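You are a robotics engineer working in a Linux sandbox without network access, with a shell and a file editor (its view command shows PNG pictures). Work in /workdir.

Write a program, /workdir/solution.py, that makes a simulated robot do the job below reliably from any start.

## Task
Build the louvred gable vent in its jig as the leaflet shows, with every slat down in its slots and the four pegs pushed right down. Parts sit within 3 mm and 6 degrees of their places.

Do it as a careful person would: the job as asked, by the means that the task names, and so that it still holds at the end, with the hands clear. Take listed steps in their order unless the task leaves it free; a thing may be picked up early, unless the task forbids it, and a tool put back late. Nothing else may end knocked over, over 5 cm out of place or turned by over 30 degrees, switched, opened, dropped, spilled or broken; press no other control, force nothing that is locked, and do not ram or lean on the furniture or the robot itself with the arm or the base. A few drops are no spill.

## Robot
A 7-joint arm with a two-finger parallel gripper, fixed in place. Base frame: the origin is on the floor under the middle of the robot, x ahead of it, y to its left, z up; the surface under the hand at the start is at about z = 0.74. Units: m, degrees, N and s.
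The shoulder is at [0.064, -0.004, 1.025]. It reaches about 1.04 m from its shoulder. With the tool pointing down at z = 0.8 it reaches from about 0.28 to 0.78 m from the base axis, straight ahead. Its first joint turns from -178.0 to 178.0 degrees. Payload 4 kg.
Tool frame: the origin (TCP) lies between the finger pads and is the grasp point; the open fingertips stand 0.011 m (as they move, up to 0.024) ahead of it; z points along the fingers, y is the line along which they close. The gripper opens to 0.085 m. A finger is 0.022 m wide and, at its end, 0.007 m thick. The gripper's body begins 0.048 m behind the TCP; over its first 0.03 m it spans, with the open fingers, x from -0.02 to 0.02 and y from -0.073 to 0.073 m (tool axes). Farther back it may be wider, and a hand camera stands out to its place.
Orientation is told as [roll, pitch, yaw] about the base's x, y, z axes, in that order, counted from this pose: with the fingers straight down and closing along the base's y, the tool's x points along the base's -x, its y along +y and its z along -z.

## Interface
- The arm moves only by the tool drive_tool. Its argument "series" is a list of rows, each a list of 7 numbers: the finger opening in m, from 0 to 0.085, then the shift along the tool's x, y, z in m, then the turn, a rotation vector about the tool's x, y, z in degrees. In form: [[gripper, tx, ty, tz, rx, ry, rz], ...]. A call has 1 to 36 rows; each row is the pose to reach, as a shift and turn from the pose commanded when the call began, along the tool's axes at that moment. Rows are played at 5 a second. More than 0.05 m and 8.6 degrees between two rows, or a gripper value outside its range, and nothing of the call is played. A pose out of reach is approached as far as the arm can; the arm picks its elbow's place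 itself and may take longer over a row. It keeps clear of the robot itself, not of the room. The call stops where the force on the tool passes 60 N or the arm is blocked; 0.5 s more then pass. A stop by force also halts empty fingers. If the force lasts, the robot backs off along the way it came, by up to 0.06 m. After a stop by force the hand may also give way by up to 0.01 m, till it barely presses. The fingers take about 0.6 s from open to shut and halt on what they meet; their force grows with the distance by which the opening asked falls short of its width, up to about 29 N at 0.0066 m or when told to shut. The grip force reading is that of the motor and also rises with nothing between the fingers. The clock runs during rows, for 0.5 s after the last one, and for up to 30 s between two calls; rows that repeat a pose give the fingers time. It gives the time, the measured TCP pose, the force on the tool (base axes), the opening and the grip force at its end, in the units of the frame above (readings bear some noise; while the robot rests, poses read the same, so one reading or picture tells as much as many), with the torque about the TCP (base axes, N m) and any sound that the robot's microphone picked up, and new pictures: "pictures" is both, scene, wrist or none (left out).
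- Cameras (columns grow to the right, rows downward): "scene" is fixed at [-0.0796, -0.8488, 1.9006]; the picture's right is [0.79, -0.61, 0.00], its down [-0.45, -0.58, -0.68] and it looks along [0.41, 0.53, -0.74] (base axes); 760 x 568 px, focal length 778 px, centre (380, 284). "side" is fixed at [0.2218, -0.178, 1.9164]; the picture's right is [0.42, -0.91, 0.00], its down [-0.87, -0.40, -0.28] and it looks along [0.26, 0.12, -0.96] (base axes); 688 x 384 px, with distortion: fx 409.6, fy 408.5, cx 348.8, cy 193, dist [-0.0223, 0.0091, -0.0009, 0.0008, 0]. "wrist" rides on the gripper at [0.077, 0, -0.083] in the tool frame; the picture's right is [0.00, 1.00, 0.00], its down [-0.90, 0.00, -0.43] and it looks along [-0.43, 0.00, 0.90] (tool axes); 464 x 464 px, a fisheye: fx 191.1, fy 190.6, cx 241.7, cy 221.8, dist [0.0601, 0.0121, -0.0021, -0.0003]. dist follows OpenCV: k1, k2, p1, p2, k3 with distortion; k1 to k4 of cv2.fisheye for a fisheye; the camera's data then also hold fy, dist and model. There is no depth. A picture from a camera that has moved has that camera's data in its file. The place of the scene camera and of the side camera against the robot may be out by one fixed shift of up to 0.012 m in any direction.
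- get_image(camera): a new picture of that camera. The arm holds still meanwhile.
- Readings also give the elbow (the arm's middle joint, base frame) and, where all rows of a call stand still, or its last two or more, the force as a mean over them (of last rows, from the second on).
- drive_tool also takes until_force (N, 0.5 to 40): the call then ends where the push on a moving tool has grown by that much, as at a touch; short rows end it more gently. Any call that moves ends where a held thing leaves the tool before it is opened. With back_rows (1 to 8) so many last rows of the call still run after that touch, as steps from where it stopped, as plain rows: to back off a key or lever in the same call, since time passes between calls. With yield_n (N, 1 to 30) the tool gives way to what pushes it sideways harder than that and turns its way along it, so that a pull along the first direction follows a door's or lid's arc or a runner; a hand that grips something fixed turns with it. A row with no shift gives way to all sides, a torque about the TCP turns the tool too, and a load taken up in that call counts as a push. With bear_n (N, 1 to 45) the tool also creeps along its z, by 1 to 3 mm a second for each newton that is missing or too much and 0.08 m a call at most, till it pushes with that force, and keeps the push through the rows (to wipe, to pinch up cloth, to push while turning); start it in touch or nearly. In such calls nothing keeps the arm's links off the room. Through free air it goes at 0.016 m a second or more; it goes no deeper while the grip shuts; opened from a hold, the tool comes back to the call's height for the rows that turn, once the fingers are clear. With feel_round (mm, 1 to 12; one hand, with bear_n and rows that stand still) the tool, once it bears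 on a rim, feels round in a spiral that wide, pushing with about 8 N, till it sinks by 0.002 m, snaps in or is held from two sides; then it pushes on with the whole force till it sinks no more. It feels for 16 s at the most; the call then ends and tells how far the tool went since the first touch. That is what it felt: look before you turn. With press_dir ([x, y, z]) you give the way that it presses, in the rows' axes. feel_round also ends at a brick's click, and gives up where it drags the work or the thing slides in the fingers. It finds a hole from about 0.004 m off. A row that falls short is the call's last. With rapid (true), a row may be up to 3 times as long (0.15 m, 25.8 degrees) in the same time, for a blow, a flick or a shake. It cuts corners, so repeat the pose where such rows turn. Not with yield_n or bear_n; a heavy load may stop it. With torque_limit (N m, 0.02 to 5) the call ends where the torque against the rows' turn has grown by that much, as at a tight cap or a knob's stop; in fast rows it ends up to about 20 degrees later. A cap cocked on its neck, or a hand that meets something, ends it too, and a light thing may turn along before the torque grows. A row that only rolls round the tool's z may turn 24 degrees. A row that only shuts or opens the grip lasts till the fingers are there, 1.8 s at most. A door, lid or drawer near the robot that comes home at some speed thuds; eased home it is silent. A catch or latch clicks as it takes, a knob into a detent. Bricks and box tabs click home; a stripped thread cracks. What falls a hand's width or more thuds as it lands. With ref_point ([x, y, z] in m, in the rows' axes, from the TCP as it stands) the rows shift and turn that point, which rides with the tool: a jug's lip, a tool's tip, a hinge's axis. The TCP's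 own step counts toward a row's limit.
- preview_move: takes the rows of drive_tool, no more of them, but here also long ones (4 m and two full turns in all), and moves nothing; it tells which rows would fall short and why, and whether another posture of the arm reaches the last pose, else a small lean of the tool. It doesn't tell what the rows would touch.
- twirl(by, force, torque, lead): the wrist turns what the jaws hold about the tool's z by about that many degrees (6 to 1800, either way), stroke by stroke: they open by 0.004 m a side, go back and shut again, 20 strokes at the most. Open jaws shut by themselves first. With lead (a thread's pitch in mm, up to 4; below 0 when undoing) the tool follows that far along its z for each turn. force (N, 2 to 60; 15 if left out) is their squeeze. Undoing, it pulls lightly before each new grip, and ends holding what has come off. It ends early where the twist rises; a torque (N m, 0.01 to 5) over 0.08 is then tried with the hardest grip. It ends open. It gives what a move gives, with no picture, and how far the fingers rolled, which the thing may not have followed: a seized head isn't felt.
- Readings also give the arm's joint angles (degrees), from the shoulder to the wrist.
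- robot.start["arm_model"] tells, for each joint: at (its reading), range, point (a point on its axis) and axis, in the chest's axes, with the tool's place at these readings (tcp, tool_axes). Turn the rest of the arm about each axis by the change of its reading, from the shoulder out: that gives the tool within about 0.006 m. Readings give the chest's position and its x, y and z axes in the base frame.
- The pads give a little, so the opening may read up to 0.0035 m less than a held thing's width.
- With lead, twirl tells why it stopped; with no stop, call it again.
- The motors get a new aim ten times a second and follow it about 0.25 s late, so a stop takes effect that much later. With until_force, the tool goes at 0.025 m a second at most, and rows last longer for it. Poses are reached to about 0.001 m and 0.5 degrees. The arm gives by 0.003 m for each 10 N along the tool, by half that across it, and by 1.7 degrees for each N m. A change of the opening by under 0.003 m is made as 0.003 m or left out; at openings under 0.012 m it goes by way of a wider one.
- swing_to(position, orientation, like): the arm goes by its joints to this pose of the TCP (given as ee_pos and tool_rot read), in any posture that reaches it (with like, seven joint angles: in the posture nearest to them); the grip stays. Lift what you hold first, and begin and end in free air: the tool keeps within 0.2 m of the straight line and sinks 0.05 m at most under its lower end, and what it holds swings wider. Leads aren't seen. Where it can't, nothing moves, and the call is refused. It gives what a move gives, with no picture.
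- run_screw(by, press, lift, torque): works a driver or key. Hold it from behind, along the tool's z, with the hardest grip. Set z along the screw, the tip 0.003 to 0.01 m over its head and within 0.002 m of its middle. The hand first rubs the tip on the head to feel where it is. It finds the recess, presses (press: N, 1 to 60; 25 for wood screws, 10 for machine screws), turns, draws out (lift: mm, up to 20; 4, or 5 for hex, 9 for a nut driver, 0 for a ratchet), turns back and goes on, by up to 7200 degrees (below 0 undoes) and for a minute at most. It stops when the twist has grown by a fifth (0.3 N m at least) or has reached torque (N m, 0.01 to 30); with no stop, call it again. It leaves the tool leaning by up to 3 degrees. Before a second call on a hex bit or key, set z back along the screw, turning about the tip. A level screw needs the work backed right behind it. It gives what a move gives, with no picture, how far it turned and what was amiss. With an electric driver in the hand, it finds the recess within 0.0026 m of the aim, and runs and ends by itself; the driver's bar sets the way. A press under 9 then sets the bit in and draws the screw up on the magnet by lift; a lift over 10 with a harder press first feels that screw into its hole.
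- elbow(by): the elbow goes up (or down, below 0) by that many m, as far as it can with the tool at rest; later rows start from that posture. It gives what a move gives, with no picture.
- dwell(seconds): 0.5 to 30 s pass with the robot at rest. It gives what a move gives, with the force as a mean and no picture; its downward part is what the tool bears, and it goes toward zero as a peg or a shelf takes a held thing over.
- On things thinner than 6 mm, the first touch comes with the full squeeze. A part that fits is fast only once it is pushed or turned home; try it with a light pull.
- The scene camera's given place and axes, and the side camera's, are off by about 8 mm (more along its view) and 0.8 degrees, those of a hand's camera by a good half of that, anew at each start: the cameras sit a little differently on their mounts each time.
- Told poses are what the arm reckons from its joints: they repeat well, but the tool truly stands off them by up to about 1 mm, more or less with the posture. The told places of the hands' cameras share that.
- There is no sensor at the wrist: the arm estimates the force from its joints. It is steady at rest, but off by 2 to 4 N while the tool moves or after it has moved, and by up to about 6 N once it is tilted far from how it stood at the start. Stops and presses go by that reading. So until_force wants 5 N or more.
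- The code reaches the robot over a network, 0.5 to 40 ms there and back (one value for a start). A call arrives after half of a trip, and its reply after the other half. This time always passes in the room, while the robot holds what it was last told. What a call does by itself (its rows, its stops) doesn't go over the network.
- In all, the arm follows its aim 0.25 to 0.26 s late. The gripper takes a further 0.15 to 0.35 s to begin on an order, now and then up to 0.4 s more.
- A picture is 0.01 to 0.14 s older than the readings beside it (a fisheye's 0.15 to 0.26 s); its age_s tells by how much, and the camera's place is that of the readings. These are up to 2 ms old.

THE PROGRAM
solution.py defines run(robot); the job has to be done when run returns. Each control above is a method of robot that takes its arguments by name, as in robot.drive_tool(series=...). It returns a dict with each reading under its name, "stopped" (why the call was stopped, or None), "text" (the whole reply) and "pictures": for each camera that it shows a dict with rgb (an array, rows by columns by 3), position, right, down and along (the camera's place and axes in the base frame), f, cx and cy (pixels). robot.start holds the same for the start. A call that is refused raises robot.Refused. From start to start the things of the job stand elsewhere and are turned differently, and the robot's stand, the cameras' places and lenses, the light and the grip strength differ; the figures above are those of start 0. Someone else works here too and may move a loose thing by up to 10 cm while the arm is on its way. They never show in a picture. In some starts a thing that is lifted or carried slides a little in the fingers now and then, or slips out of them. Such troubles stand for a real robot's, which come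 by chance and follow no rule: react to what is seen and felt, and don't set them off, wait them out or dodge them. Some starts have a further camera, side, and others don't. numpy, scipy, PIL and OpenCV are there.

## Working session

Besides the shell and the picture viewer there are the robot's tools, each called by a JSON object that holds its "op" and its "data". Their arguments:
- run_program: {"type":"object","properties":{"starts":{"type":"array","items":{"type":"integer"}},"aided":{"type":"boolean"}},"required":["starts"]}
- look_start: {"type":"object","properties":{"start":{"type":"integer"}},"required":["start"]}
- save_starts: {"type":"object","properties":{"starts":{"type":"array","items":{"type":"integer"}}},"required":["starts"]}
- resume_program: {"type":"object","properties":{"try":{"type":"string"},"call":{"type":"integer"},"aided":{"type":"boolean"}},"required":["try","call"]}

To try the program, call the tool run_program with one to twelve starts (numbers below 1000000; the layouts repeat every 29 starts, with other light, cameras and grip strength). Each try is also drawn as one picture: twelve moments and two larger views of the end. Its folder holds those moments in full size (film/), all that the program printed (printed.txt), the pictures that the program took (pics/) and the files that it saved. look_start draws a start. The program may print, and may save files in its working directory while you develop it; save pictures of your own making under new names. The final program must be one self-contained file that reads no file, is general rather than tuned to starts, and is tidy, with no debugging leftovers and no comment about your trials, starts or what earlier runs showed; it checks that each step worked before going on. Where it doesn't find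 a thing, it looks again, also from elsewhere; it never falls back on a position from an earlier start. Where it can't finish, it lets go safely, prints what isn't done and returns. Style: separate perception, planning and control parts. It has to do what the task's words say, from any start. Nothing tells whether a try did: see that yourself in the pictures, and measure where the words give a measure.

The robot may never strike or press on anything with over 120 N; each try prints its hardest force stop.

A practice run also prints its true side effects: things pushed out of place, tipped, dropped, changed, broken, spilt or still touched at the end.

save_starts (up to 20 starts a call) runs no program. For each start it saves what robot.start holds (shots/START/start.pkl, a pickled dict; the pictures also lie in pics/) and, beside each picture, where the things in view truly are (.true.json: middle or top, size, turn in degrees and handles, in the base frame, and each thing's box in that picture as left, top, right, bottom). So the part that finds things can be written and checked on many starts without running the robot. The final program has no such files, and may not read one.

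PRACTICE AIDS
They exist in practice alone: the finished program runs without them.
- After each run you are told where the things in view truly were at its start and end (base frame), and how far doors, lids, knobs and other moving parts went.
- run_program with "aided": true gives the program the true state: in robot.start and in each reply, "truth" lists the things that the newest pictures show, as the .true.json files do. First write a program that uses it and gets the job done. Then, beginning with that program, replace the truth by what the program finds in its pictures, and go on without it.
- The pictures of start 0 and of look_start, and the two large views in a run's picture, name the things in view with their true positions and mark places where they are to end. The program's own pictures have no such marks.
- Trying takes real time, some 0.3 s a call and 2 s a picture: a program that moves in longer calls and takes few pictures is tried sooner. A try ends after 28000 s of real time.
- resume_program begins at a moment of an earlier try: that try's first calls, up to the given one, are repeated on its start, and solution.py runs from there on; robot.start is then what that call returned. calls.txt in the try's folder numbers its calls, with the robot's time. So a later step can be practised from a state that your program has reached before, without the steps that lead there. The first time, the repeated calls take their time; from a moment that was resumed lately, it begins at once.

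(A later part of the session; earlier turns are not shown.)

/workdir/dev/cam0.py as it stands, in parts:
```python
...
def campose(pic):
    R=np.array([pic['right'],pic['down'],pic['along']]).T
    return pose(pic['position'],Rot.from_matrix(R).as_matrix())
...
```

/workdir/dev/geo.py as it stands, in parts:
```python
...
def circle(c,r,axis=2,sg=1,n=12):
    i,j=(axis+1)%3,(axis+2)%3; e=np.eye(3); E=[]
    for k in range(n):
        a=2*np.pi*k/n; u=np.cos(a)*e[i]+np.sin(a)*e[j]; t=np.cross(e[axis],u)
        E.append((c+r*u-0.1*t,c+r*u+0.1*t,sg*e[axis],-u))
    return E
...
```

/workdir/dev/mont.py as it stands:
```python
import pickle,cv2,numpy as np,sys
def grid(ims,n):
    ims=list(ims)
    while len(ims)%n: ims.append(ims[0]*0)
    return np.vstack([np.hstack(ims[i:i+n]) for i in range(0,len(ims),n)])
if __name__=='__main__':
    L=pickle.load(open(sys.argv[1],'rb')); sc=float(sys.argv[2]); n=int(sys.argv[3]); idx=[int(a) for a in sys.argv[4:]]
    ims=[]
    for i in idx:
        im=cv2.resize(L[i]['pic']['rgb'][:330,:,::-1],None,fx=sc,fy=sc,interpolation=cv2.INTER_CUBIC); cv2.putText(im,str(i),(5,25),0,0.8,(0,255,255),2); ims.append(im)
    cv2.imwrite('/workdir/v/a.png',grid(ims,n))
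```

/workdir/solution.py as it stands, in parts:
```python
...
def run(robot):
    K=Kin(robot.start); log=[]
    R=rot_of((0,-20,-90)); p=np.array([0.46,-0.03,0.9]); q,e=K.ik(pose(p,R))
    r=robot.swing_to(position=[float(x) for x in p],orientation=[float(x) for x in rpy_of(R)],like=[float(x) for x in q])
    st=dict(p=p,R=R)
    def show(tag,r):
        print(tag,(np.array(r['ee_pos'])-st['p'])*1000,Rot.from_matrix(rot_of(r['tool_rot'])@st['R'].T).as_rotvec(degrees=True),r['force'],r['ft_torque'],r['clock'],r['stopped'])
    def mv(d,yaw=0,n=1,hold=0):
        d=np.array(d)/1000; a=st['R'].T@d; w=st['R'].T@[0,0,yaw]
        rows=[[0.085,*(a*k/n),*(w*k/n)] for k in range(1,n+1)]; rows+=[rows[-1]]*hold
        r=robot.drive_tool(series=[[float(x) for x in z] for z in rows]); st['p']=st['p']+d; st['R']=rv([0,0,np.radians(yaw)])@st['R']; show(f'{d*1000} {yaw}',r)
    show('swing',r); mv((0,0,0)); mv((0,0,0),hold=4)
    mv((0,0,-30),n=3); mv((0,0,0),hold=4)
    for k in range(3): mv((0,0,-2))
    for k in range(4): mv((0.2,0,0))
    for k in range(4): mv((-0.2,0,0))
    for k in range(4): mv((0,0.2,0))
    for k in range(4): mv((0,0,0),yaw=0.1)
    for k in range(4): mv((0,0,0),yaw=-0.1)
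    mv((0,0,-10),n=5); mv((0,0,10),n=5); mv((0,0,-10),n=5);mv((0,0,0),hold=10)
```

View /workdir/v/a.png

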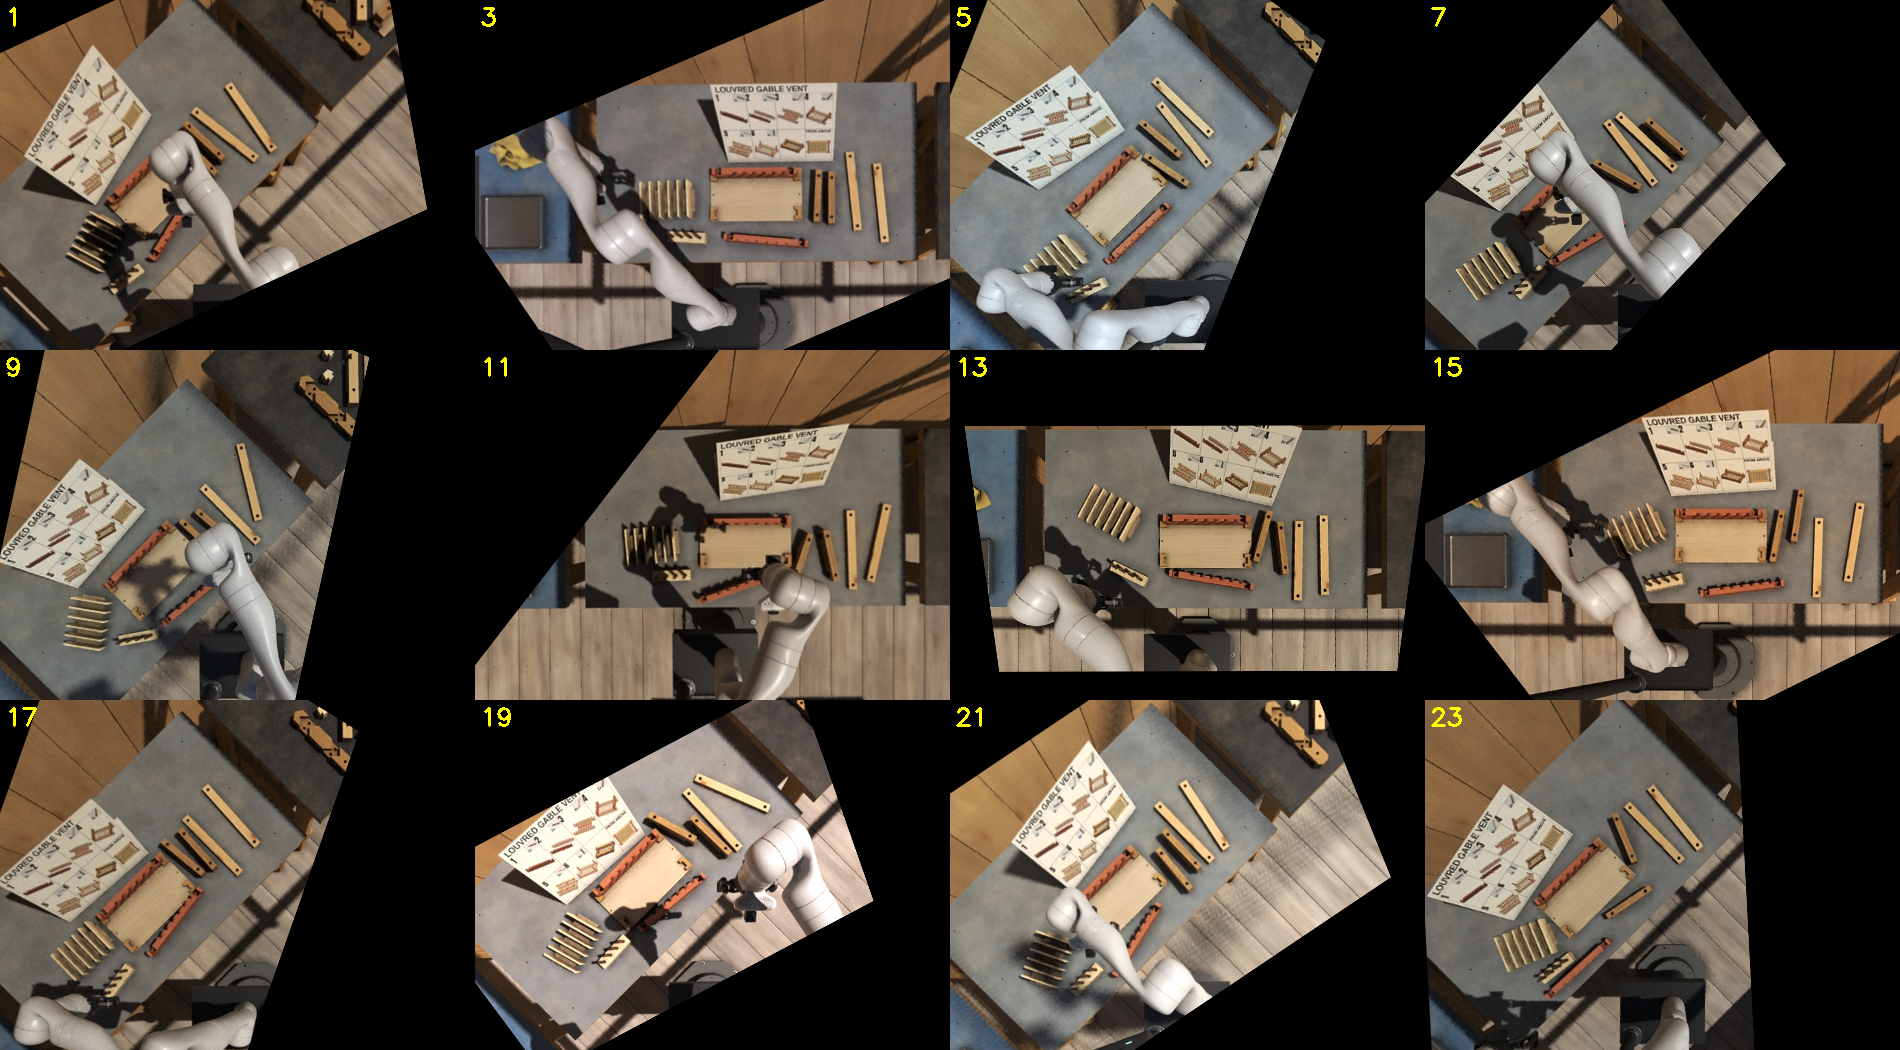

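```bash
mkdir -p /workdir/src; cd /workdir/src; cat > 00_head.py <<'E'
"""Builds the louvred gable vent in its jig.

The file has five parts: geometry helpers, models of the kit, perception (edge fits in pictures of
the wrist camera), planning (kinematics, clearances, grasps), and control (arm moves and the job).
Lengths are in metres and angles in degrees, except in the part drawings, which are in millimetres.
"""
import itertools

import cv2
import numpy as np
from scipy.spatial import cKDTree
from scipy.spatial.transform import Rotation

# ----------------------------------------------------------------------------------------------
# Geometry
# ----------------------------------------------------------------------------------------------

MM = 0.001
X, Y, Z = np.eye(3)
TOOL_DOWN = np.diag([-1.0, 1.0, -1.0, 1.0])


def shift(x=0.0, y=0.0, z=0.0):
    """The 4x4 pose of a pure shift."""
    pose = np.eye(4)
    pose[:3, 3] = x, y, z
    return pose


def turn(vector):
    """The 4x4 pose of a pure turn, given as a rotation vector in degrees."""
    pose = np.eye(4)
    angle = float(np.linalg.norm(vector))
    if angle > 1e-9:
        x, y, z = np.asarray(vector) / angle
        cross = np.array([[0, -z, y], [z, 0, -x], [-y, x, 0]])
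        angle = np.radians(angle)
        pose[:3, :3] += np.sin(angle) * cross + (1 - np.cos(angle)) * cross @ cross
    return pose


def turn_about(vector, pivot):
    return shift(*pivot) @ turn(vector) @ shift(*-np.asarray(pivot))


def inverse(pose):
    result = np.eye(4)
    result[:3, :3] = pose[:3, :3].T
    result[:3, 3] = -pose[:3, :3].T @ pose[:3, 3]
    return result


def apply(pose, points):
    return np.asarray(points) @ pose[:3, :3].T + pose[:3, 3]


def rotation_vector(pose):
    return Rotation.from_matrix(pose[:3, :3]).as_rotvec(degrees=True)


def angle_between(first, second):
    return float(np.linalg.norm(rotation_vector(inverse(first) @ second)))


def distance_between(first, second):
    return float(np.linalg.norm(first[:3, 3] - second[:3, 3]))


def blend(first, second, share):
    """The pose that lies the given share of the way from the first to the second."""
    step = inverse(first) @ second
    return first @ shift(*step[:3, 3] * share) @ turn(rotation_vector(step) * share)


def unit(vectors):
    return vectors / np.maximum(np.linalg.norm(vectors, axis=-1, keepdims=True), 1e-12)


def heading(vector):
    return float(np.degrees(np.arctan2(vector[1], vector[0])))


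def pose_from_axes(position, x_axis, y_axis, z_axis):
    pose = shift(*position)
    pose[:3, :3] = Rotation.from_matrix(np.column_stack([x_axis, y_axis, z_axis])).as_matrix()
    return pose


def tool_pose(reading):
    """The pose of the tool in a reading of the robot."""
    pose = shift(*reading["ee_pos"])
    pose[:3, :3] = Rotation.from_euler("xyz", reading["tool_rot"], degrees=True).as_matrix()
    return pose @ TOOL_DOWN


def tool_angles(pose):
    return Rotation.from_matrix((pose @ TOOL_DOWN)[:3, :3]).as_euler("xyz", degrees=True)


E
cat > 10_models.py <<'E'
# ----------------------------------------------------------------------------------------------
# Models of the kit and of the hand
# ----------------------------------------------------------------------------------------------

TABLE_Z = 0.74
BOARD = 12.0            # thickness of the jig's board
JAMB_Y, RAIL_X = 77.0, 140.0    # places of jambs and rails, from the middle of the jig
SLOT_XS = -5.25 + 38.0 * (np.arange(6) - 2.5)     # where the slots cross a jamb's half height
SLOT_UP = unit(X + Z)   # the way out of a slot
HOLE = 6.4              # radius of the peg holes


def prism_edges(outline, axis, low, high):
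    """Edges (start, end, normal, other normal) of an outline drawn out along an axis."""
    def point(corner, height):
        return np.roll([height, corner[0], corner[1]], axis).astype(float)

    corners = np.array(outline, float)
    following = np.roll(corners, -1, axis=0)
    if np.sum(corners[:, 0] * following[:, 1] - corners[:, 1] * following[:, 0]) < 0:
        return prism_edges(outline[::-1], axis, low, high)
    normals = [unit(point((dy, -dx), 0)) for dx, dy in following - corners]
    along, edges = np.eye(3)[axis], []
    for k, (start, end) in enumerate(zip(corners, following)):
        edges += [(point(start, low), point(end, low), normals[k], -along),
                  (point(start, high), point(end, high), normals[k], along),
                  (point(start, low), point(start, high), normals[k], normals[k - 1])]
    return edges


def box_edges(low, high):
    outline = [(low[0], low[1]), (high[0], low[1]), (high[0], high[1]), (low[0], high[1])]
    return prism_edges(outline, 2, low[2], high[2])


def rim_edges(centre, radius, face, solid=False):
    """Short edges round a hole in a face, or round the end of a solid rod."""
    edges = []
    for angle in np.radians(np.arange(0, 360, 22.5)):
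        out = np.cos(angle) * X + np.sin(angle) * Y
        middle, step = np.add(centre, radius * out), 0.1 * np.cross(Z, out)
        edges.append((middle - step, middle + step, face, out if solid else face))
    return edges


def both_ends(low, high):
    """A box and its mirror image in x."""
    return [(low, high), ((-high[0], low[1], low[2]), (-low[0], high[1], high[2]))]


class Shape:
    """A rigid thing as sampled edges, which pictures show, and boxes, which hide and collide."""

    def __init__(self, name, edges, boxes, spacing=3.0, rod_radius=None):
        self.name, self.rod_radius = name, rod_radius and rod_radius * MM
        self.boxes = np.array(boxes, float) * MM
        self.low, self.high = self.boxes[:, 0].min(axis=0), self.boxes[:, 1].max(axis=0)
        self.size = self.high - self.low
        self.corners = np.array(list(itertools.product(*zip(self.low, self.high))))
        rows = []
        for number, (start, end, normal, other) in enumerate(edges):
            length = np.linalg.norm(end - start)
            count = max(1, int((length - 3) / spacing))
            for place in np.linspace(2.5, length - 2.5, count) if count > 1 else [length / 2]:
                tangent = (end - start) / length
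                rows.append([*(start + place * tangent) * MM, *tangent, *normal, *other, number])
        self.samples = np.array(rows).reshape(-1, 13)

    def samples_from(self, eye):
        """Rows of point, tangent, two face normals and edge number, as seen from a point."""
        if not self.rod_radius:
            return self.samples
        front = unit(eye * [1, 1, 0])
        lean = min(0.9, self.rod_radius / max(np.linalg.norm(eye[:2]), 1e-6))
        rows = []
        for side in (-1, 1):
            out = side * np.sqrt(1 - lean ** 2) * np.cross(Z, front) + lean * front
            for height in np.arange(self.low[2] + 0.004, self.high[2] - 0.003, 0.003):
                rows.append([*(self.rod_radius * out + height * Z), *Z, *front, *front, 100 + side])
        return np.vstack([self.samples, rows])


def jamb_shape(name, side):
    """A jamb, notches up, with its slots in the face that looks along side * y."""
    outline = [(-25, -164), (-25, 164), (25, 164), (25, 152.35), (0, 152.35), (0, 127.65),
               (25, 127.65), (25, -127.65), (0, -127.65), (0, -152.35), (25, -152.35), (25, -164)]
    edges = [edge for edge in prism_edges(outline, 1, -12, 12)
             if not np.allclose((edge[0] + edge[1]) / 2, (0, 12 * side, 25))]
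    face, across, last = side * Y, np.cross(Y, SLOT_UP), -127.65
    for x in SLOT_XS:
        lip, middle = x + 16.3, np.array([x, 12 * side, 0])
        edges += [(np.array([last, 12 * side, 25]), np.array([lip, 12 * side, 25]), Z, face),
                  (np.array([lip, 4 * side, 25]), np.array([lip, 12 * side, 25]), Z, across),
                  (np.array([lip, 4 * side, 25]), np.array([lip + 15, 4 * side, 25]), Z, face)]
        for wall in (-4.25 * across, 4.25 * across):
            edges.append((middle + wall - 25 * SLOT_UP, middle + wall + 20 * SLOT_UP, face, face))
        last = lip + 18
    for x in (-RAIL_X, RAIL_X):
        edges += rim_edges((x, 0, 0), HOLE - 0.2, Z) + rim_edges((x, 0, -25), HOLE - 0.2, -Z)
    boxes = [((-164, -12, -25), (164, 12, 0)), ((-127.65, -12, -25), (127.65, 12, 25))]
    return Shape(name, edges, boxes + both_ends((152.35, -12, -25), (164, 12, 25)))


def rail_shape():
    outline = [(25, -100.6), (25, 100.6), (-25, 100.6), (-25, 89.5), (0.5, 89.5), (0.5, 64.3),
               (-25, 64.3), (-25, -64.3), (0.5, -64.3), (0.5, -89.5), (-25, -89.5), (-25, -100.6)]
    edges = prism_edges(outline, 1, -11.92, 11.92)
    for x in (-JAMB_Y, JAMB_Y):
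        edges += rim_edges((x, 0, 25), HOLE + 0.1, Z) + rim_edges((x, 0, 0.5), HOLE + 0.1, -Z)
    boxes = [((-100.6, -12, 0.5), (100.6, 12, 25)), ((-64.3, -12, -25), (64.3, 12, 25))]
    return Shape("rail", edges, boxes + both_ends((89.5, -12, -25), (100.6, 12, 25)))


def strip_shape():
    edges = box_edges((-157.8, -15.85, -7.5), (157.8, 15.85, 7.5))
    for x, side in itertools.product((-RAIL_X, RAIL_X), (-1, 1)):
        edges += rim_edges((x, 0, 7.5 * side), HOLE + 0.1, side * Z)
    return Shape("cover strip", edges, [((-158, -16, -7.5), (158, 16, 7.5))])


def slat_shape():
    outline = [(-27.6, -69), (-27.6, 69), (-24.6, 71.7), (24.6, 71.7), (27.6, 69), (27.6, -69),
               (24.6, -71.7), (-24.6, -71.7)]
    boxes = [((-69, -3.75, -28), (69, 3.75, 28)), ((-72, -3.75, -25), (72, 3.75, 25))]
    return Shape("slat", prism_edges(outline, 1, -3.45, 3.45), boxes)


def peg_shape():
    edges = sum((rim_edges((0, 0, 42 * end), 5.6, end * Z, solid=True) for end in (-1, 1)), [])
    boxes = [((-4.2, -4.2, -42.5), (4.2, 4.2, 42.5)), ((-6, -0.5, -42.5), (6, 0.5, 42.5)),
             ((-0.5, -6, -42.5), (0.5, 6, 42.5))]
    return Shape("peg", edges, boxes, rod_radius=6.0)


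def block_shape(name, size, spacing=3.0):
    half = np.array(size) / 2
    return Shape(name, box_edges(-half, half), [(-half, half)], spacing)


def jig_shape():
    """The board with its four pockets; the origin is on the table under its middle."""
    board = ((-181.7, -105.8, 0), (181.7, 105.8, BOARD))
    edges, boxes = [edge for edge in box_edges(*board) if edge[0][2] + edge[1][2] > BOARD], [board]
    top = BOARD + 13.7
    for y in (-JAMB_Y, JAMB_Y):
        outline = [(153.2, y - 24.8), (179.8, y - 24.8), (179.8, y + 24.8), (153.2, y + 24.8),
                   (153.2, y + 12.65), (164.65, y + 12.65), (164.65, y - 12.65), (153.2, y - 12.65)]
        for end in (-1, 1):
            pocket = prism_edges([(end * a, b) for a, b in outline], 2, BOARD, top)
            edges += [edge for edge in pocket if edge[0][2] + edge[1][2] > 2 * BOARD]
        boxes += (both_ends((153.2, y - 24.8, BOARD), (179.8, y - 12.65, top))
                  + both_ends((153.2, y + 12.65, BOARD), (179.8, y + 24.8, top))
                  + both_ends((164.65, y - 24.8, BOARD), (179.8, y + 24.8, top)))
    return Shape("jig", edges, boxes)


def fingertip(opening):
    """How far the fingertips stand ahead of the TCP."""
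    return float(np.sqrt(0.0572 ** 2 - (opening / 2 - 0.005) ** 2) - 0.0335)


def hand_boxes(opening):
    """Boxes that hold the fingers, the gripper's body and the wrist, in the tool frame."""
    half, tip = opening / 2 / MM, fingertip(opening) / MM
    finger = [((-11.5, half, tip - 14), (11.5, half + 7.5, tip)),
              ((-11.5, half, tip - 39), (11.5, half + 14, tip - 14)),
              ((-16, half + 1, tip - 46), (16, half + 25, tip - 36)),
              ((-20, half * 0.75, -62), (20, half + 33, tip - 44))]
    mirrored = [((low[0], -high[1], low[2]), (high[0], -low[1], high[2])) for low, high in finger]
    body = [((-20, -66 - half / 6, -95), (20, 66 + half / 6, -54)),
            ((-38, -43, -150), (38, 43, -64)), ((-48, -48, -340), (48, 48, -150))]
    return np.array(finger + mirrored + body) * MM


CAMERA_BOXES = np.array([((55, -25, -125), (102, 25, -72)), ((35, -48, -210), (100, 48, -125))]) * MM
CAMERA_MOUNT = pose_from_axes((0.07633, -0.0003, -0.08384), Y, (-0.9025, 0, -0.4307),
                              (-0.4307, 0, 0.9025))

JIG, RAIL, STRIP, SLAT, PEG = jig_shape(), rail_shape(), strip_shape(), slat_shape(), peg_shape()
BACK_JAMB, FRONT_JAMB = jamb_shape("back jamb", -1), jamb_shape("front jamb", 1)
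PEG_BLOCK = block_shape("peg block", (148, 40, 32))
SLAT_RACK = block_shape("slat rack", (90, 214, 26))
LEAFLET = block_shape("leaflet", (420, 297, 1), spacing=12.0)


class Body:
    """A thing at a pose: in the base frame, or in the tool frame while it is held."""

    def __init__(self, shape, pose, held=False):
        self.shape, self.pose, self.held = shape, pose, held

    @property
    def centre(self):
        return self.pose[:3, 3]

    def copy(self):
        return Body(self.shape, self.pose.copy(), self.held)


E
cat > 20_perception.py <<'E'
# ----------------------------------------------------------------------------------------------
# Perception
# ----------------------------------------------------------------------------------------------

FIELD_RADIUS = 224      # of the fisheye's picture, in pixels
TONE = 1.6              # edges lie truest in pictures raised to this power
PROFILE = np.arange(-12, 12.01, 0.5)

# Spreads of what is known before a fit: shifts (m) and turns (degrees) along the parent's axes.
LYING = (0.02, 0.02, 0.0002, 0.05, 0.05, 10)
SEATED = (0.0005, 0.0005, 0.0001, 0.03, 0.03, 0.2)
FREE = (0.01, 0.01, 0.01, 8, 8, 8)


def hidden_by(boxes, points, eye):
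    """Which points some box hides from the eye; all in the boxes' frame."""
    rays = eye - points
    rays[np.abs(rays) < 1e-9] = 1e-9
    near = (boxes[:, None, 0] + 0.0003 - points) / rays
    far = (boxes[:, None, 1] - 0.0003 - points) / rays
    enter, leave = np.minimum(near, far).max(axis=2), np.maximum(near, far).min(axis=2)
    return ((enter < leave) & (leave > 0) & (enter < 1)).any(axis=0)


class Eye:
    """Where the wrist camera truly sits on its mount; shared by all its pictures."""

    def __init__(self):
        self.pose = CAMERA_MOUNT.copy()


class View:
    """A picture of the wrist camera, with the pose from which it was taken."""

    def __init__(self, picture, opening, eye):
        self.rgb, self.opening, self.eye = picture["rgb"], opening, eye
        self.focal = np.array([picture["f"], picture["fy"]])
        self.middle = np.array([picture["cx"], picture["cy"]])
        self.distortion = np.asarray(picture["dist"])
        told = pose_from_axes(*(picture[key] for key in ("position", "right", "down", "along")))
        self.told_tool = told @ inverse(CAMERA_MOUNT)
        self.slack = np.eye(4)      # true tool pose against the told one
        self.toned = (255 * (self.rgb / 255.0) ** TONE).astype(np.float32)
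        self.logs = np.log(cv2.GaussianBlur(self.rgb.astype(np.float32), (0, 0), 0.7) + 10)

    @property
    def tool(self):
        return self.told_tool @ self.slack

    @property
    def camera(self):
        return self.tool @ self.eye.pose

    def pose_of(self, body):
        return self.tool @ body.pose if body.held else body.pose

    def pixels(self, points, camera=None):
        local = apply(inverse(self.camera if camera is None else camera), points)
        radius = np.hypot(local[..., 0], local[..., 1]) + 1e-12
        angle = np.minimum(np.arctan2(radius, local[..., 2]), 1.5)
        scale = angle * np.polyval([*self.distortion[::-1], 1], angle ** 2) / radius
        return self.middle + self.focal * local[..., :2] * scale[..., None]

    def open_area(self):
        """A mask of the pixels that show the room rather than the hand or the lens's rim."""
        mask = np.zeros(self.rgb.shape[:2], np.uint8)
        cv2.circle(mask, tuple(int(v) for v in self.middle), FIELD_RADIUS, 1, -1)
        mask[:3] = mask[-3:] = mask[:, :3] = mask[:, -3:] = 0
        steps = np.array(list(itertools.product((0, 0.5, 1), repeat=3)))
        for low, high in hand_boxes(self.opening)[:-1]:
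            low = np.maximum(low, (-1, -1, -0.085))
            points = self.pixels(low + steps * (high - low), self.eye.pose)
            hull = cv2.convexHull(np.round(points).astype(np.int32))
            cv2.fillConvexPoly(mask, hull, 0)
        return cv2.erode(mask, np.ones((5, 5), np.uint8))

    def look_up(self, image, pixels, method=cv2.INTER_LINEAR):
        grid = pixels.astype(np.float32)
        if grid.ndim == 2:
            return self.look_up(image, grid[:, None], method)[:, 0] if len(grid) else image[:0, 0]
        return cv2.remap(image, grid[..., 0], grid[..., 1], method)

    def edge_peaks(self, pixels, normals):
        """Offsets along the normals at which edges show, and their strengths from 0 to 1."""
        line = pixels[:, None] + PROFILE[:, None] * normals[:, None]
        aside = normals[:, None, ::-1] * [-0.8, 0.8]
        profile = sum(self.look_up(self.toned, line + k * aside, cv2.INTER_CUBIC) for k in (-1, 0, 1)) / 3
        slope = np.linalg.norm(profile[:, 2:] - profile[:, :-2], axis=2)
        before, here, after = slope[:, :-2], slope[:, 1:-1], slope[:, 2:]
        offsets = PROFILE[2:-2] + 0.25 * (before - after) / np.minimum(before - 2 * here + after, -1e-6)
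        grain = 1.0 + 0.22 * np.sqrt(np.maximum(profile[:, 2:-2].mean(axis=2), 0))
        excess = np.maximum(here / grain - 1, 0) * ((here > before) & (here >= after))
        return offsets, excess / (excess + 3)


class Sighting:
    """The edge samples of a body that a view can show, and where they fall in it."""

    def __init__(self, view, body, others, area, reach):
        pose, eye = view.pose_of(body), view.camera[:3, 3]
        local_eye = apply(inverse(pose), eye)
        rows = body.shape.samples_from(local_eye)
        rays = unit(local_eye - rows[:, :3])
        facing = np.maximum(np.sum(rays * rows[:, 6:9], axis=1), np.sum(rays * rows[:, 9:12], axis=1))
        rows = rows[(facing > 0.12) & (np.linalg.norm(local_eye - rows[:, :3], axis=1) < reach)]
        points = apply(pose, rows[:, :3])
        keep = view.look_up(area, view.pixels(points), cv2.INTER_NEAREST) > 0
        for other in others:
            if keep.any() and lies_between(view.pose_of(other), other.shape, points[keep], eye):
                back = inverse(view.pose_of(other))
                keep[keep] = ~hidden_by(other.shape.boxes, apply(back, points[keep]), apply(back, eye))
        self.body, self.rows, self.points = body, rows[keep], points[keep]
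        self.pixels = view.pixels(self.points)
        step = view.pixels(self.points + MM * self.rows[:, 3:6] @ pose[:3, :3].T) - self.pixels
        self.normals = unit(step)[:, ::-1] * [-1, 1]
        self.weights = np.minimum(1, np.linalg.norm(step, axis=1))
        self.crowded = np.zeros(len(self.points), bool)

    def match(self, view, window):
        """Offsets of the likeliest edges within about a window of pixels, and their strengths."""
        if not len(self.pixels):
            return np.zeros(0), np.zeros(0)
        offsets, strengths = view.edge_peaks(self.pixels, self.normals)
        chances = strengths * np.exp(-0.5 * (offsets / window) ** 2)
        best = np.arange(len(chances)), chances.argmax(axis=1)
        return offsets[best], strengths[best] * (chances[best] > 1e-3)


def lies_between(pose, shape, points, eye):
    """A quick test whether a shape can stand between some points and the eye at all."""
    corners = apply(pose, shape.corners)
    low, high = corners.min(axis=0), corners.max(axis=0)
    if eye[2] > high[2] > points[:, 2].min():
        share = np.maximum(high[2] - points[:, 2:], 0) / np.maximum(eye[2] - points[:, 2:], 1e-6)
        span = np.vstack([points, points + share * (eye - points)])
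    else:
        span = np.vstack([points, eye])
    return bool((span.min(axis=0) < high).all() and (span.max(axis=0) > low).all()
                and points[:, 2].min() < high[2])


def mark_crowded(sightings):
    """Marks samples with a parallel edge so near in the picture that the two run together."""
    pixels, normals, points = (np.vstack([getattr(s, key) for s in sightings])
                               for key in ("pixels", "normals", "points"))
    edges = np.concatenate([s.rows[:, 12] + 1000 * k for k, s in enumerate(sightings)])
    a, b = cKDTree(pixels).query_pairs(4.0, output_type="ndarray").T
    gap = np.abs(np.sum((pixels[a] - pixels[b]) * normals[a], axis=1))
    close = ((edges[a] != edges[b]) & (np.abs(np.sum(normals[a] * normals[b], axis=1)) > 0.97)
             & (gap < 3) & (gap > 0.25))
    crowded = np.zeros(len(pixels), bool)
    crowded[a[close]] = crowded[b[close]] = True
    for sighting, marks in zip(sightings, np.split(crowded, np.cumsum([len(s.pixels) for s in sightings]))):
        sighting.crowded = marks


class Unknown:
    """A pose that a fit may change, by a shift and a turn about a pivot in its parent's frame."""

    def __init__(self, owner, spread, attribute="pose", pivot=None, expected=None):
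        self.owner, self.attribute = owner, attribute
        self.expected = getattr(owner, attribute).copy() if expected is None else expected
        self.pivot = self.expected[:3, 3].copy() if pivot is None else np.asarray(pivot, float)
        self.stiffness = 1 / np.square(spread)

    def change(self):
        """The shift and turn that lead from the expected pose to the present one."""
        motion = getattr(self.owner, self.attribute) @ inverse(self.expected)
        return np.r_[apply(motion, self.pivot) - self.pivot, rotation_vector(motion)]

    def step(self, twist):
        motion = shift(*twist[:3]) @ turn_about(twist[3:], self.pivot)
        setattr(self.owner, self.attribute, motion @ getattr(self.owner, self.attribute))

    def jacobian(self, parent, points, gradients):
        """Pixel offsets per unit of twist, for points that ride with this pose."""
        local, pull = apply(inverse(parent), points), gradients @ parent[:3, :3]
        return np.hstack([pull, np.radians(np.cross(local - self.pivot, pull))])


def fit(views, unknowns, shown, others=(), windows=(4, 3, 2, 1.5, 1, 0.8), reach=0.6):
    """Moves the unknown poses till the edges of the shown bodies lie on edges in the views."""
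    slots = {id(u.owner): (slice(6 * k, 6 * k + 6), u) for k, u in enumerate(unknowns)}
    everything = list(shown) + [body for body in others if body not in shown]
    areas = [view.open_area() for view in views]
    for window in windows:
        stiffness = np.concatenate([u.stiffness for u in unknowns])
        matrix = np.diag(stiffness)
        vector = -stiffness * np.concatenate([u.change() for u in unknowns])
        for view, area in zip(views, areas):
            sightings = [Sighting(view, body, everything, area, reach) for body in shown]
            mark_crowded(sightings)
            for seen in sightings:
                offsets, strengths = seen.match(view, window)
                weights = strengths * seen.weights / (1 + (offsets / (0.6 * window)) ** 2)
                weights *= np.where(seen.crowded, 0.5 if window > 1.5 else 0.05, 1) * 4 / window ** 2
                gradients = np.column_stack([
                    np.sum((view.pixels(seen.points + 1e-4 * axis) - seen.pixels) * seen.normals, axis=1)
                    for axis in (X, Y, Z)]) / 1e-4
                movers = [(seen.body, view.tool if seen.body.held else np.eye(4), 1), (view.eye, view.tool, -1)]
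                if not seen.body.held:
                    movers.append((view, view.told_tool, -1))
                jacobian = np.zeros((len(offsets), len(vector)))
                for owner, parent, sign in movers:
                    if id(owner) in slots:
                        columns, unknown = slots[id(owner)]
                        jacobian[:, columns] = sign * unknown.jacobian(parent, seen.points, gradients)
                matrix += jacobian.T @ (jacobian * weights[:, None])
                vector += jacobian.T @ (weights * offsets)
        for unknown, twist in zip(unknowns, np.linalg.solve(matrix, vector).reshape(-1, 6)):
            unknown.step(twist)
    return np.sqrt(np.diag(np.linalg.inv(matrix))).reshape(-1, 6)


def slack_of(view, spread=0.0003):
    """The small error of the told tool pose in one view, as an unknown."""
    return Unknown(view, [spread] * 3 + [spread * 150] * 3, "slack", (0, 0, 0), np.eye(4))


def support(views, body, others=(), reach=0.6, within=1.0):
    """How well the views bear out a body: 0 to 1, from its edges along and across its length."""
    found, sought = np.zeros(2), np.zeros(2)
    length = np.argmax(body.shape.size)
    for view in views:
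        seen = Sighting(view, body, [body, *others], view.open_area(), reach)
        offsets, strengths = seen.match(view, within)
        upward = view.pose_of(body)[2, :3]
        weights = seen.weights * np.where(np.maximum(seen.rows[:, 6:9] @ upward, seen.rows[:, 9:12] @ upward) > 0.5, 1, 0.3)
        across = (np.abs(seen.rows[:, 3 + length]) < 0.9).astype(int)
        hits = np.minimum(1, 2.5 * strengths) * (np.abs(offsets) < within)
        found += np.bincount(across, weights * hits, 2)
        sought += np.bincount(across, weights, 2)
    return float(np.sqrt(np.prod(found / (sought + 1.5))))


def tints(logs):
    """Warmth (red against blue) and redness (red against green) of pixels."""
    return logs[..., 0] - logs[..., 2], logs[..., 0] - logs[..., 1]


class PlaneMap:
    """Edges and tints of several views, laid over each other on a level plane."""

    def __init__(self, views, height, middle, radius, cell):
        self.middle, self.cell = np.asarray(middle[:2]), cell
        steps = np.arange(-int(radius / cell), int(radius / cell) + 1) * cell
        xs, ys = np.meshgrid(steps + middle[0], steps + middle[1])
        points = np.stack([xs, ys, np.full_like(xs, height)], axis=-1)
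        total, weight = np.zeros(xs.shape + (4,), np.float32), np.full(xs.shape, 1e-6, np.float32)
        for view in views:
            pixels = view.pixels(points)
            rays = points - view.camera[:3, 3]
            lengths = np.linalg.norm(rays, axis=-1)
            share = view.look_up(view.open_area(), pixels, cv2.INTER_NEAREST) * (rays[..., 2] / lengths ** 2) ** 4
            logs = view.look_up(view.logs, pixels)
            dx, dy = (cv2.Sobel(logs, cv2.CV_32F, *order) / 8 for order in ((1, 0), (0, 1)))
            stretch = np.sum(dx * dx - dy * dy, axis=-1), np.sum(2 * dx * dy, axis=-1)
            size = np.hypot(*stretch) + 1e-9
            slope = np.sqrt(size) * lengths / (view.focal[0] * cell)
            strength = slope / (slope + 0.1) / size
            total += np.stack([stretch[0] * strength, stretch[1] * strength, *tints(logs)], -1) * share[..., None]
            weight += share
        self.layers = total / weight[..., None]

    def rectangles(self, length, width, tinted, count):
        """The likeliest poses (score, x, y, heading) of a rectangle whose inside passes a tint test."""
        size = len(self.layers)
        long, wide = length / self.cell, width / self.cell
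        inside = tinted(self.layers[..., 2], self.layers[..., 3]).astype(np.float32)
        best, best_angle = np.zeros((size, size), np.float32), np.zeros((size, size), np.float32)
        for angle in np.linspace(0, 180, int(long * 0.8), endpoint=False):
            double = np.radians(2 * angle)
            ends = self.layers[..., 0] * np.cos(double) + self.layers[..., 1] * np.sin(double)
            spin = cv2.getRotationMatrix2D(((size - 1) / 2,) * 2, angle, 1)
            ends, fill = (cv2.warpAffine(layer.astype(np.float32), spin, (size, size)) for layer in (ends, inside))
            score = cv2.blur(fill, (odd(long - 2), odd(wide - 2))) ** 2
            for layer, dx, dy in ((cv2.blur(-ends, (odd(long - 2), 1)), 0, wide / 2),
                                  (cv2.blur(ends, (1, odd(wide - 2))), long / 2, 0)):
                layer = np.sqrt(np.maximum(layer, 0.02))
                for sign in (-1, 1):
                    score *= cv2.warpAffine(layer, np.float32([[1, 0, sign * dx], [0, 1, sign * dy]]), (size, size))
            score = cv2.warpAffine(score, spin, (size, size), flags=cv2.INTER_LINEAR | cv2.WARP_INVERSE_MAP)
            best_angle[score > best] = angle
            best = np.maximum(best, score)
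        rows, columns = np.nonzero((best == cv2.dilate(best, np.ones((9, 9), np.uint8))) & (best > 0.005))
        order = np.argsort(-best[rows, columns])[:count]
        return [(float(np.sqrt(best[r, c])), *(self.middle + (np.array([c, r]) - (size - 1) / 2) * self.cell),
                 float(best_angle[r, c])) for r, c in zip(rows[order], columns[order])]


def odd(number):
    return max(1, int(number) // 2 * 2 + 1)


E
cat > ../dev/build.py <<'E'
import glob,sys
def source(): return ''.join(open(f).read() for f in sorted(glob.glob('/workdir/src/*.py'))).rstrip()+'\n'
if __name__=='__main__':
    s=source(); open('/workdir/dev/sol.py','w').write(s)
    extra=''.join('\n\n'+open(f'/workdir/dev/{n}.py').read() for n in sys.argv[1:])
    open('/workdir/solution.py','w').write(s+extra)
E
cd ../dev; python3 build.py; cat > viz.py <<'E'
from sol import *
import pickle
from mont import grid
np.set_printoptions(suppress=True,precision=2,linewidth=170)
def draw(view,bodies,sc=2,crop=340,others=()):
    im=cv2.resize(view.rgb[:crop,:,::-1],None,fx=sc,fy=sc,interpolation=cv2.INTER_CUBIC); area=view.open_area()
    cs,_=cv2.findContours(area,cv2.RETR_LIST,cv2.CHAIN_APPROX_NONE); cv2.drawContours(im,[(c*sc).astype(np.int32) for c in cs],-1,(255,120,0),1)
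    for b in bodies:
        s=Sighting(view,b,list(bodies)+list(others),area,2); r,w=s.match(view,1)
        for u,a,c in zip(s.pixels,r,w): cv2.circle(im,tuple((((u+0.5)*sc-0.5)*8).astype(int)),7,(0,255,0) if c>0.2 and abs(a)<1 else (0,0,255),-1,cv2.LINE_AA,3)
    return im
def pp(T): return f'[{T[0,3]*1000:.1f} {T[1,3]*1000:.1f} {T[2,3]*1000:.1f} h{heading(T[:3,0]):.2f} t{np.degrees(np.arccos(np.clip(T[2,2],-1,1))):.2f}]'
def save(ims,n=2): cv2.imwrite('/workdir/v/a.png',grid(ims,n))
E
cat > t9.py <<'E'
from viz import *
import time
L=pickle.load(open('/workdir/runs/004_start0/log.pkl','rb')); L3=pickle.load(open('/workdir/runs/003_start0/log.pkl','rb'))
eye=Eye(); V=[View(l['pic'],l['opening'],eye) for l in L]; V3=[View(l['pic'],l['opening'],eye) for l in L3[:-1]]
J=shift(.536,-.03,.74)@turn(-90*Z); jig=Body(JIG,J); bj=Body(BACK_JAMB,J@shift(0,.077,.037))
t=time.time()
vs=[V[0],V3[0]]
fit(vs,[Unknown(eye,[.008]*3+[.5]*3),Unknown(jig,LYING),Unknown(bj,LYING)],[jig,bj],windows=(6,5,4,3,2,1.5))
print(pp(jig.pose),(inverse(CAMERA_MOUNT)@eye.pose)[:3,3]*1000)
vs=[V[i] for i in (0,1,3,7,9,12,15)]
print(fit(vs,[Unknown(eye,[.008]*3+[.5]*3),Unknown(jig,LYING),Unknown(bj,LYING)]+[slack_of(v) for v in vs],[jig,bj])[:3]*[1000,1000,1000,1,1,1])
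print(pp(jig.pose),pp(bj.pose),(inverse(CAMERA_MOUNT)@eye.pose)[:3,3]*1000,rotation_vector(inverse(CAMERA_MOUNT)@eye.pose),time.time()-t,support(vs,jig,[bj]),support(vs,bj,[jig]))
hv=[V[0],V3[0],V[23],V[27],V3[13]]
for nm,h,l,w in (('jamb',.79,.328,.024),('rail',.79,.201,.024),('strip',.755,.316,.032),('slat',.804,.138,.007),('block',.772,.148,.04)):
    t=time.time(); M=PlaneMap(hv,h,(0.5,0),0.7,0.002)
    print(nm,np.array(M.rectangles(l,w,lambda a,b:np.clip((a-0.0)/0.15,0,1),7))*[1,1000,1000,1],time.time()-t)
# leaflet
best=None
for tilt in (40,45,50):
    lf=Body(LEAFLET,shift(.715,-.125,.74)@turn(-80*Z)@turn(tilt*X)@shift(0,.1485,0))
    fit([V[0],V3[0],V[4],V[14],V[17],V[5]],[Unknown(lf,[.03]*3+[8]*3)],[lf],windows=(10,10,8,8,6,6,4,3,2,1),reach=1)
    print(pp(lf.pose),apply(lf.pose,LEAFLET.corners)[::2].round(3).tolist())
save([draw(V[0],[jig,bj,lf]),draw(V3[0],[jig,bj,lf]),draw(V3[-1],[]),draw(V3[-2],[])])
E
python3 t9.py
```

```text
[535.0 -31.0 740.0 h-89.86 t0.00] [-3.53  0.75 11.92]
[[0.15 0.17 0.19 0.03 0.03 0.07]
 [0.13 0.14 0.15 0.03 0.04 0.06]
 [0.13 0.18 0.15 0.03 0.04 0.07]]
[534.8 -30.2 739.9 h-89.96 t0.08] [611.9 -30.0 777.1 h-89.93 t0.05] [-2.95 -0.22 11.59] [-0.06  0.29  0.31] 0.5278120040893555 0.9613743150275423 0.9038762039471603
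jamb [[   0.42  362.    -70.     75.57]
 [   0.41  554.   -322.    171.76]
 [   0.27  584.    -10.     89.31]
 [   0.27  604.      2.     97.56]
 [   0.26  614.    -34.     89.31]
 [   0.26  604.    -20.     90.69]
 [   0.26  558.   -446.      0.  ]] 2.392350196838379
rail [[   0.65  506.   -278.      0.  ]
 [   0.48  490.   -322.      0.  ]
 [   0.39  492.   -310.    171.  ]
 [   0.37  490.   -278.    177.75]
 [   0.28  350.   -122.     76.5 ]
 [   0.26  610.     -4.     85.5 ]
 [   0.25  492.   -446.      0.  ]] 1.8535568714141846
strip [[   0.58  544.   -490.      0.  ]
 [   0.44  594.   -382.      2.86]
 [   0.35  344.    -82.     75.71]
 [   0.28  592.   -364.      8.57]
 [   0.27  364.    -60.     75.71]
 [   0.27  626.    -60.     90.  ]
 [   0.27  520.   -488.    178.57]] 2.3196969032287598
slat [[   0.5   424.    354.     94.91]
 [   0.49  638.   -312.      3.27]
 [   0.47  672.    340.    170.18]
 [   0.47  680.    374.    166.91]
 [   0.45  492.   -286.    160.36]
 [   0.44  624.   -320.    173.45]
 [   0.44  502.   -292.    160.36]] 1.3200385570526123
block [[   0.33  694.    364.    167.8 ]
 [   0.26  672.   -354.    176.95]
 [   0.26  674.    302.    146.44]
 [   0.25  430.    324.     76.27]
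 [   0.24  504.   -186.      3.05]
 [   0.24  460.   -466.      0.  ]
 [   0.24  618.   -466.      0.  ]] 1.3267581462860107
[861.3 -87.7 822.5 h-72.89 t36.60] [[0.682, 0.087, 0.766], [0.919, 0.135, 0.938], [0.804, -0.31, 0.706], [1.041, -0.263, 0.878]]
[842.0 -96.0 844.0 h-74.48 t50.50] [[0.692, 0.092, 0.752], [0.881, 0.119, 0.979], [0.804, -0.311, 0.708], [0.993, -0.283, 0.935]]
[842.4 -95.1 840.2 h-72.97 t48.45] [[0.684, 0.087, 0.751], [0.88, 0.123, 0.972], [0.806, -0.313, 0.708], [1.002, -0.277, 0.928]]
```

View /workdir/v/a.png

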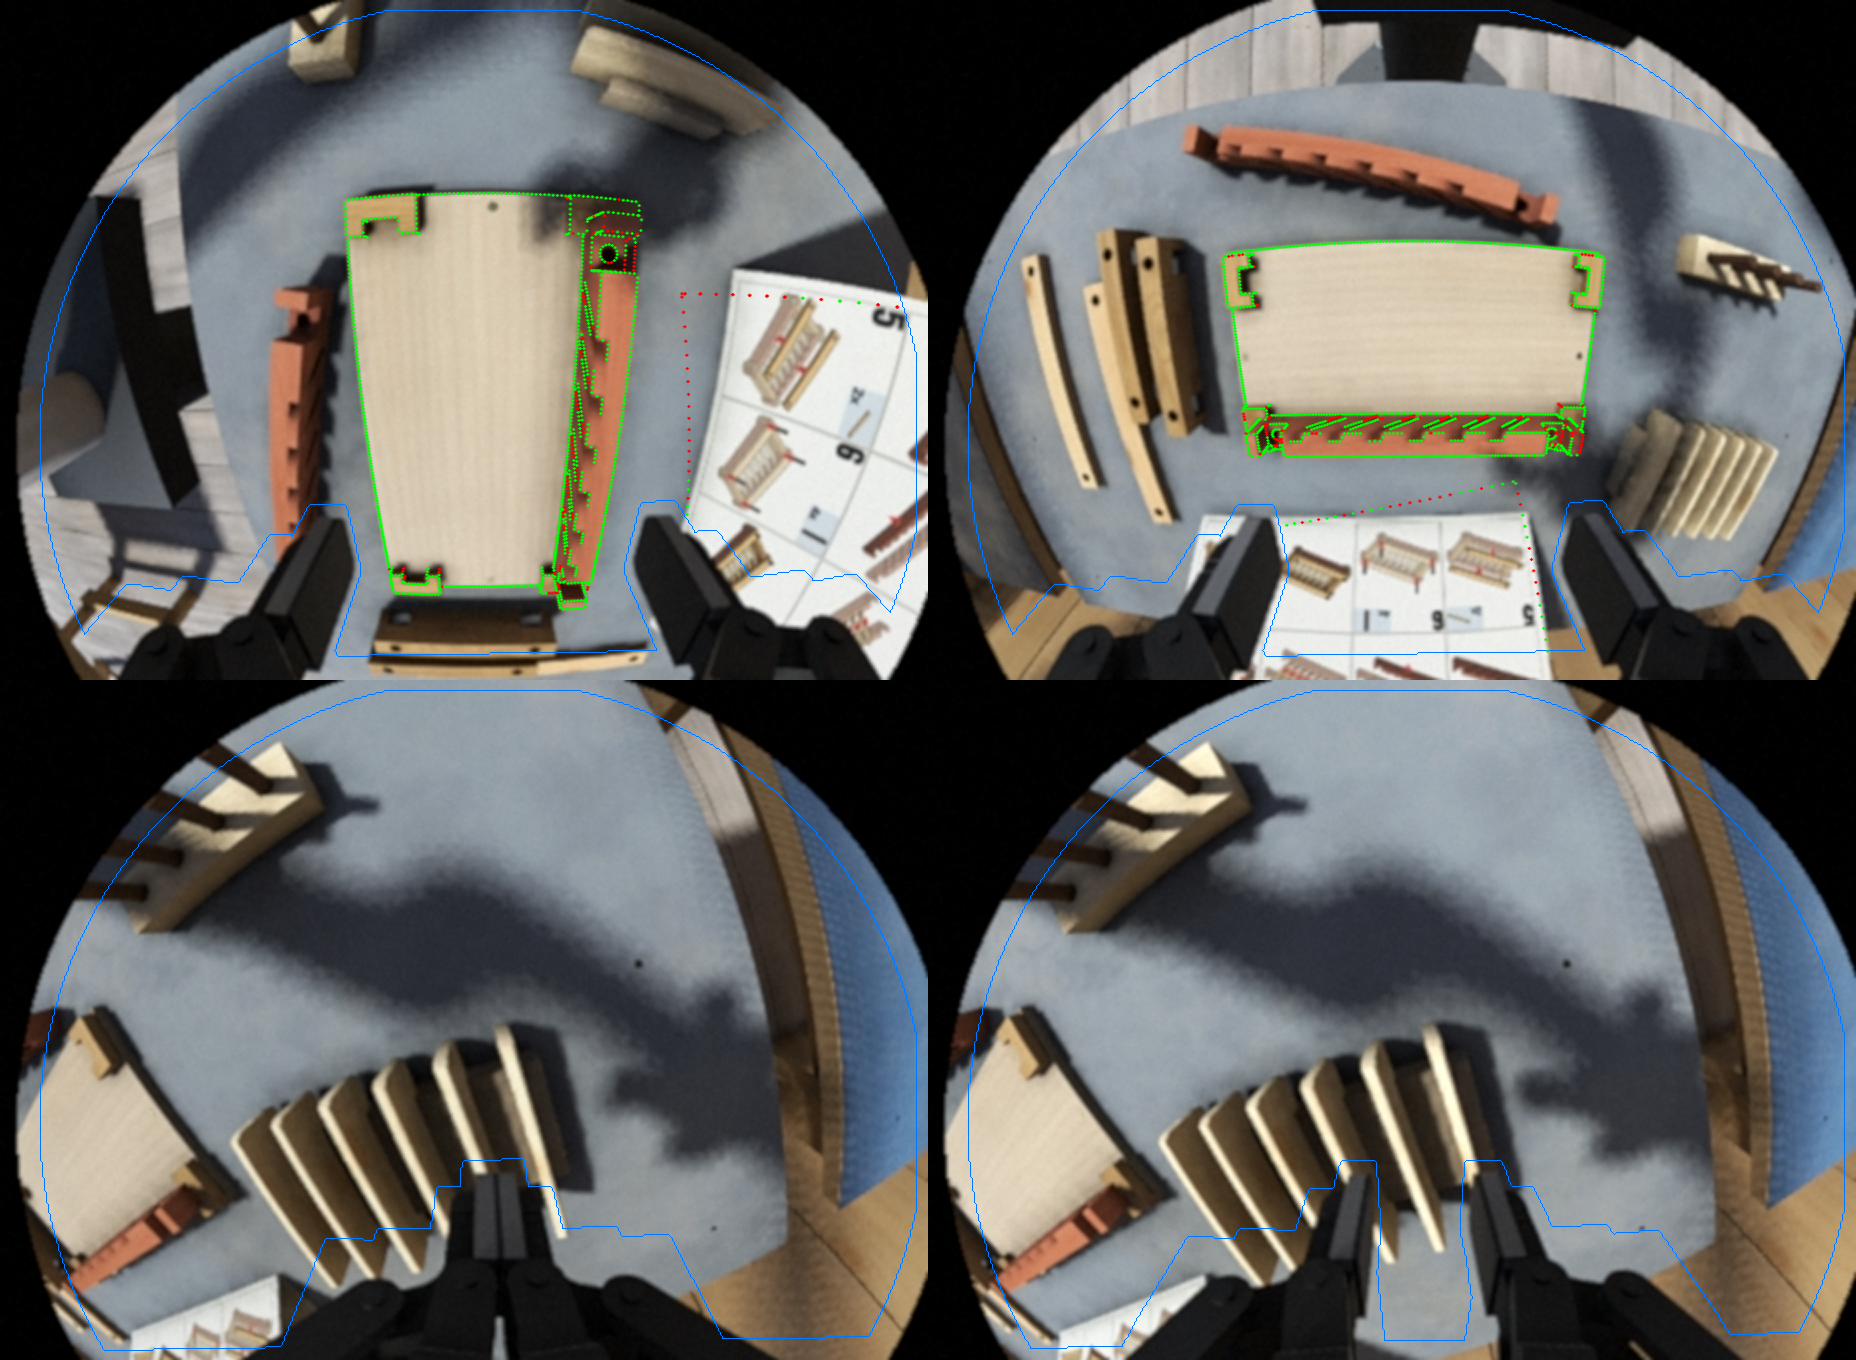

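```bash
cd /workdir/dev; cat > t10.py <<'E'
exec(open('t9.py').read().split("hv=")[0])
from scipy.optimize import least_squares
def back(v,u,z):
    return least_squares(lambda p:v.pixels(np.array([*p,z]))-u,[0.7,0]).x
a=back(V[0],np.array([737,268])/2,.742); b=back(V3[0],np.array([1203-928,517])/2,.742); print(a*1000,b*1000,np.linalg.norm(a-b)*1000,heading(b-a))
for tilt in (40,45,50,55):
    lf=Body(LEAFLET,shift(*(a+b)/2,.742)@turn(heading(b-a)*Z)@turn(tilt*X)@shift(0,.1485,0))
    vs=[V[0],V3[0],V[4],V[14],V[17],V[5],V[13],V[6],V3[1],V[32],V[30],V[20]]
    fit(vs,[Unknown(lf,[.03]*3+[8]*3)],[lf],windows=(6,6,4,3,2,1),reach=1)
    print(pp(lf.pose),(apply(lf.pose,LEAFLET.corners)[::2]*1000).round().tolist(),support(vs,lf,reach=1))
from cam0 import campose
d=pickle.load(open('/workdir/shots/0/start.pkl','rb'))['pictures']['scene']
Xc=apply(inverse(campose(d)),apply(lf.pose,LEAFLET.corners)[::2]); print(Xc[:,:2]/Xc[:,2:]*d['f']+[d['cx'],d['cy']])
E
python3 t10.py
```

```text
[535.0 -31.0 740.0 h-89.86 t0.00] [-3.53  0.75 11.92]
[[0.15 0.17 0.19 0.03 0.03 0.07]
 [0.13 0.14 0.15 0.03 0.04 0.06]
 [0.13 0.18 0.15 0.03 0.04 0.07]]
[534.8 -30.2 739.9 h-89.96 t0.08] [611.9 -30.0 777.1 h-89.93 t0.05] [-2.95 -0.22 11.59] [-0.06  0.29  0.31] 0.46610045433044434 0.9613743150275423 0.9038762039471603
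[740.45 113.37] [ 749.58 -313.61] 427.07934651048413 -88.77474718868721
[846.0 -95.2 846.9 h-89.07 t43.09] [[735.0, 113.0, 744.0], [951.0, 117.0, 947.0], [741.0, -307.0, 746.0], [958.0, -303.0, 949.0]] 0.811874266663702
[840.9 -95.4 852.1 h-89.04 t45.84] [[734.0, 113.0, 745.0], [941.0, 117.0, 958.0], [741.0, -307.0, 746.0], [948.0, -303.0, 959.0]] 0.7895839510612397
[836.8 -95.6 856.1 h-89.04 t48.08] [[734.0, 112.0, 745.0], [933.0, 116.0, 966.0], [741.0, -308.0, 746.0], [940.0, -304.0, 967.0]] 0.8126249912068263
[831.1 -95.9 860.9 h-89.02 t50.89] [[734.0, 112.0, 745.0], [922.0, 116.0, 975.0], [741.0, -308.0, 746.0], [929.0, -304.0, 976.0]] 0.7975943388560709
[[404.16 217.54]
 [475.84  96.72]
 [546.21 333.99]
 [638.52 201.45]]
```

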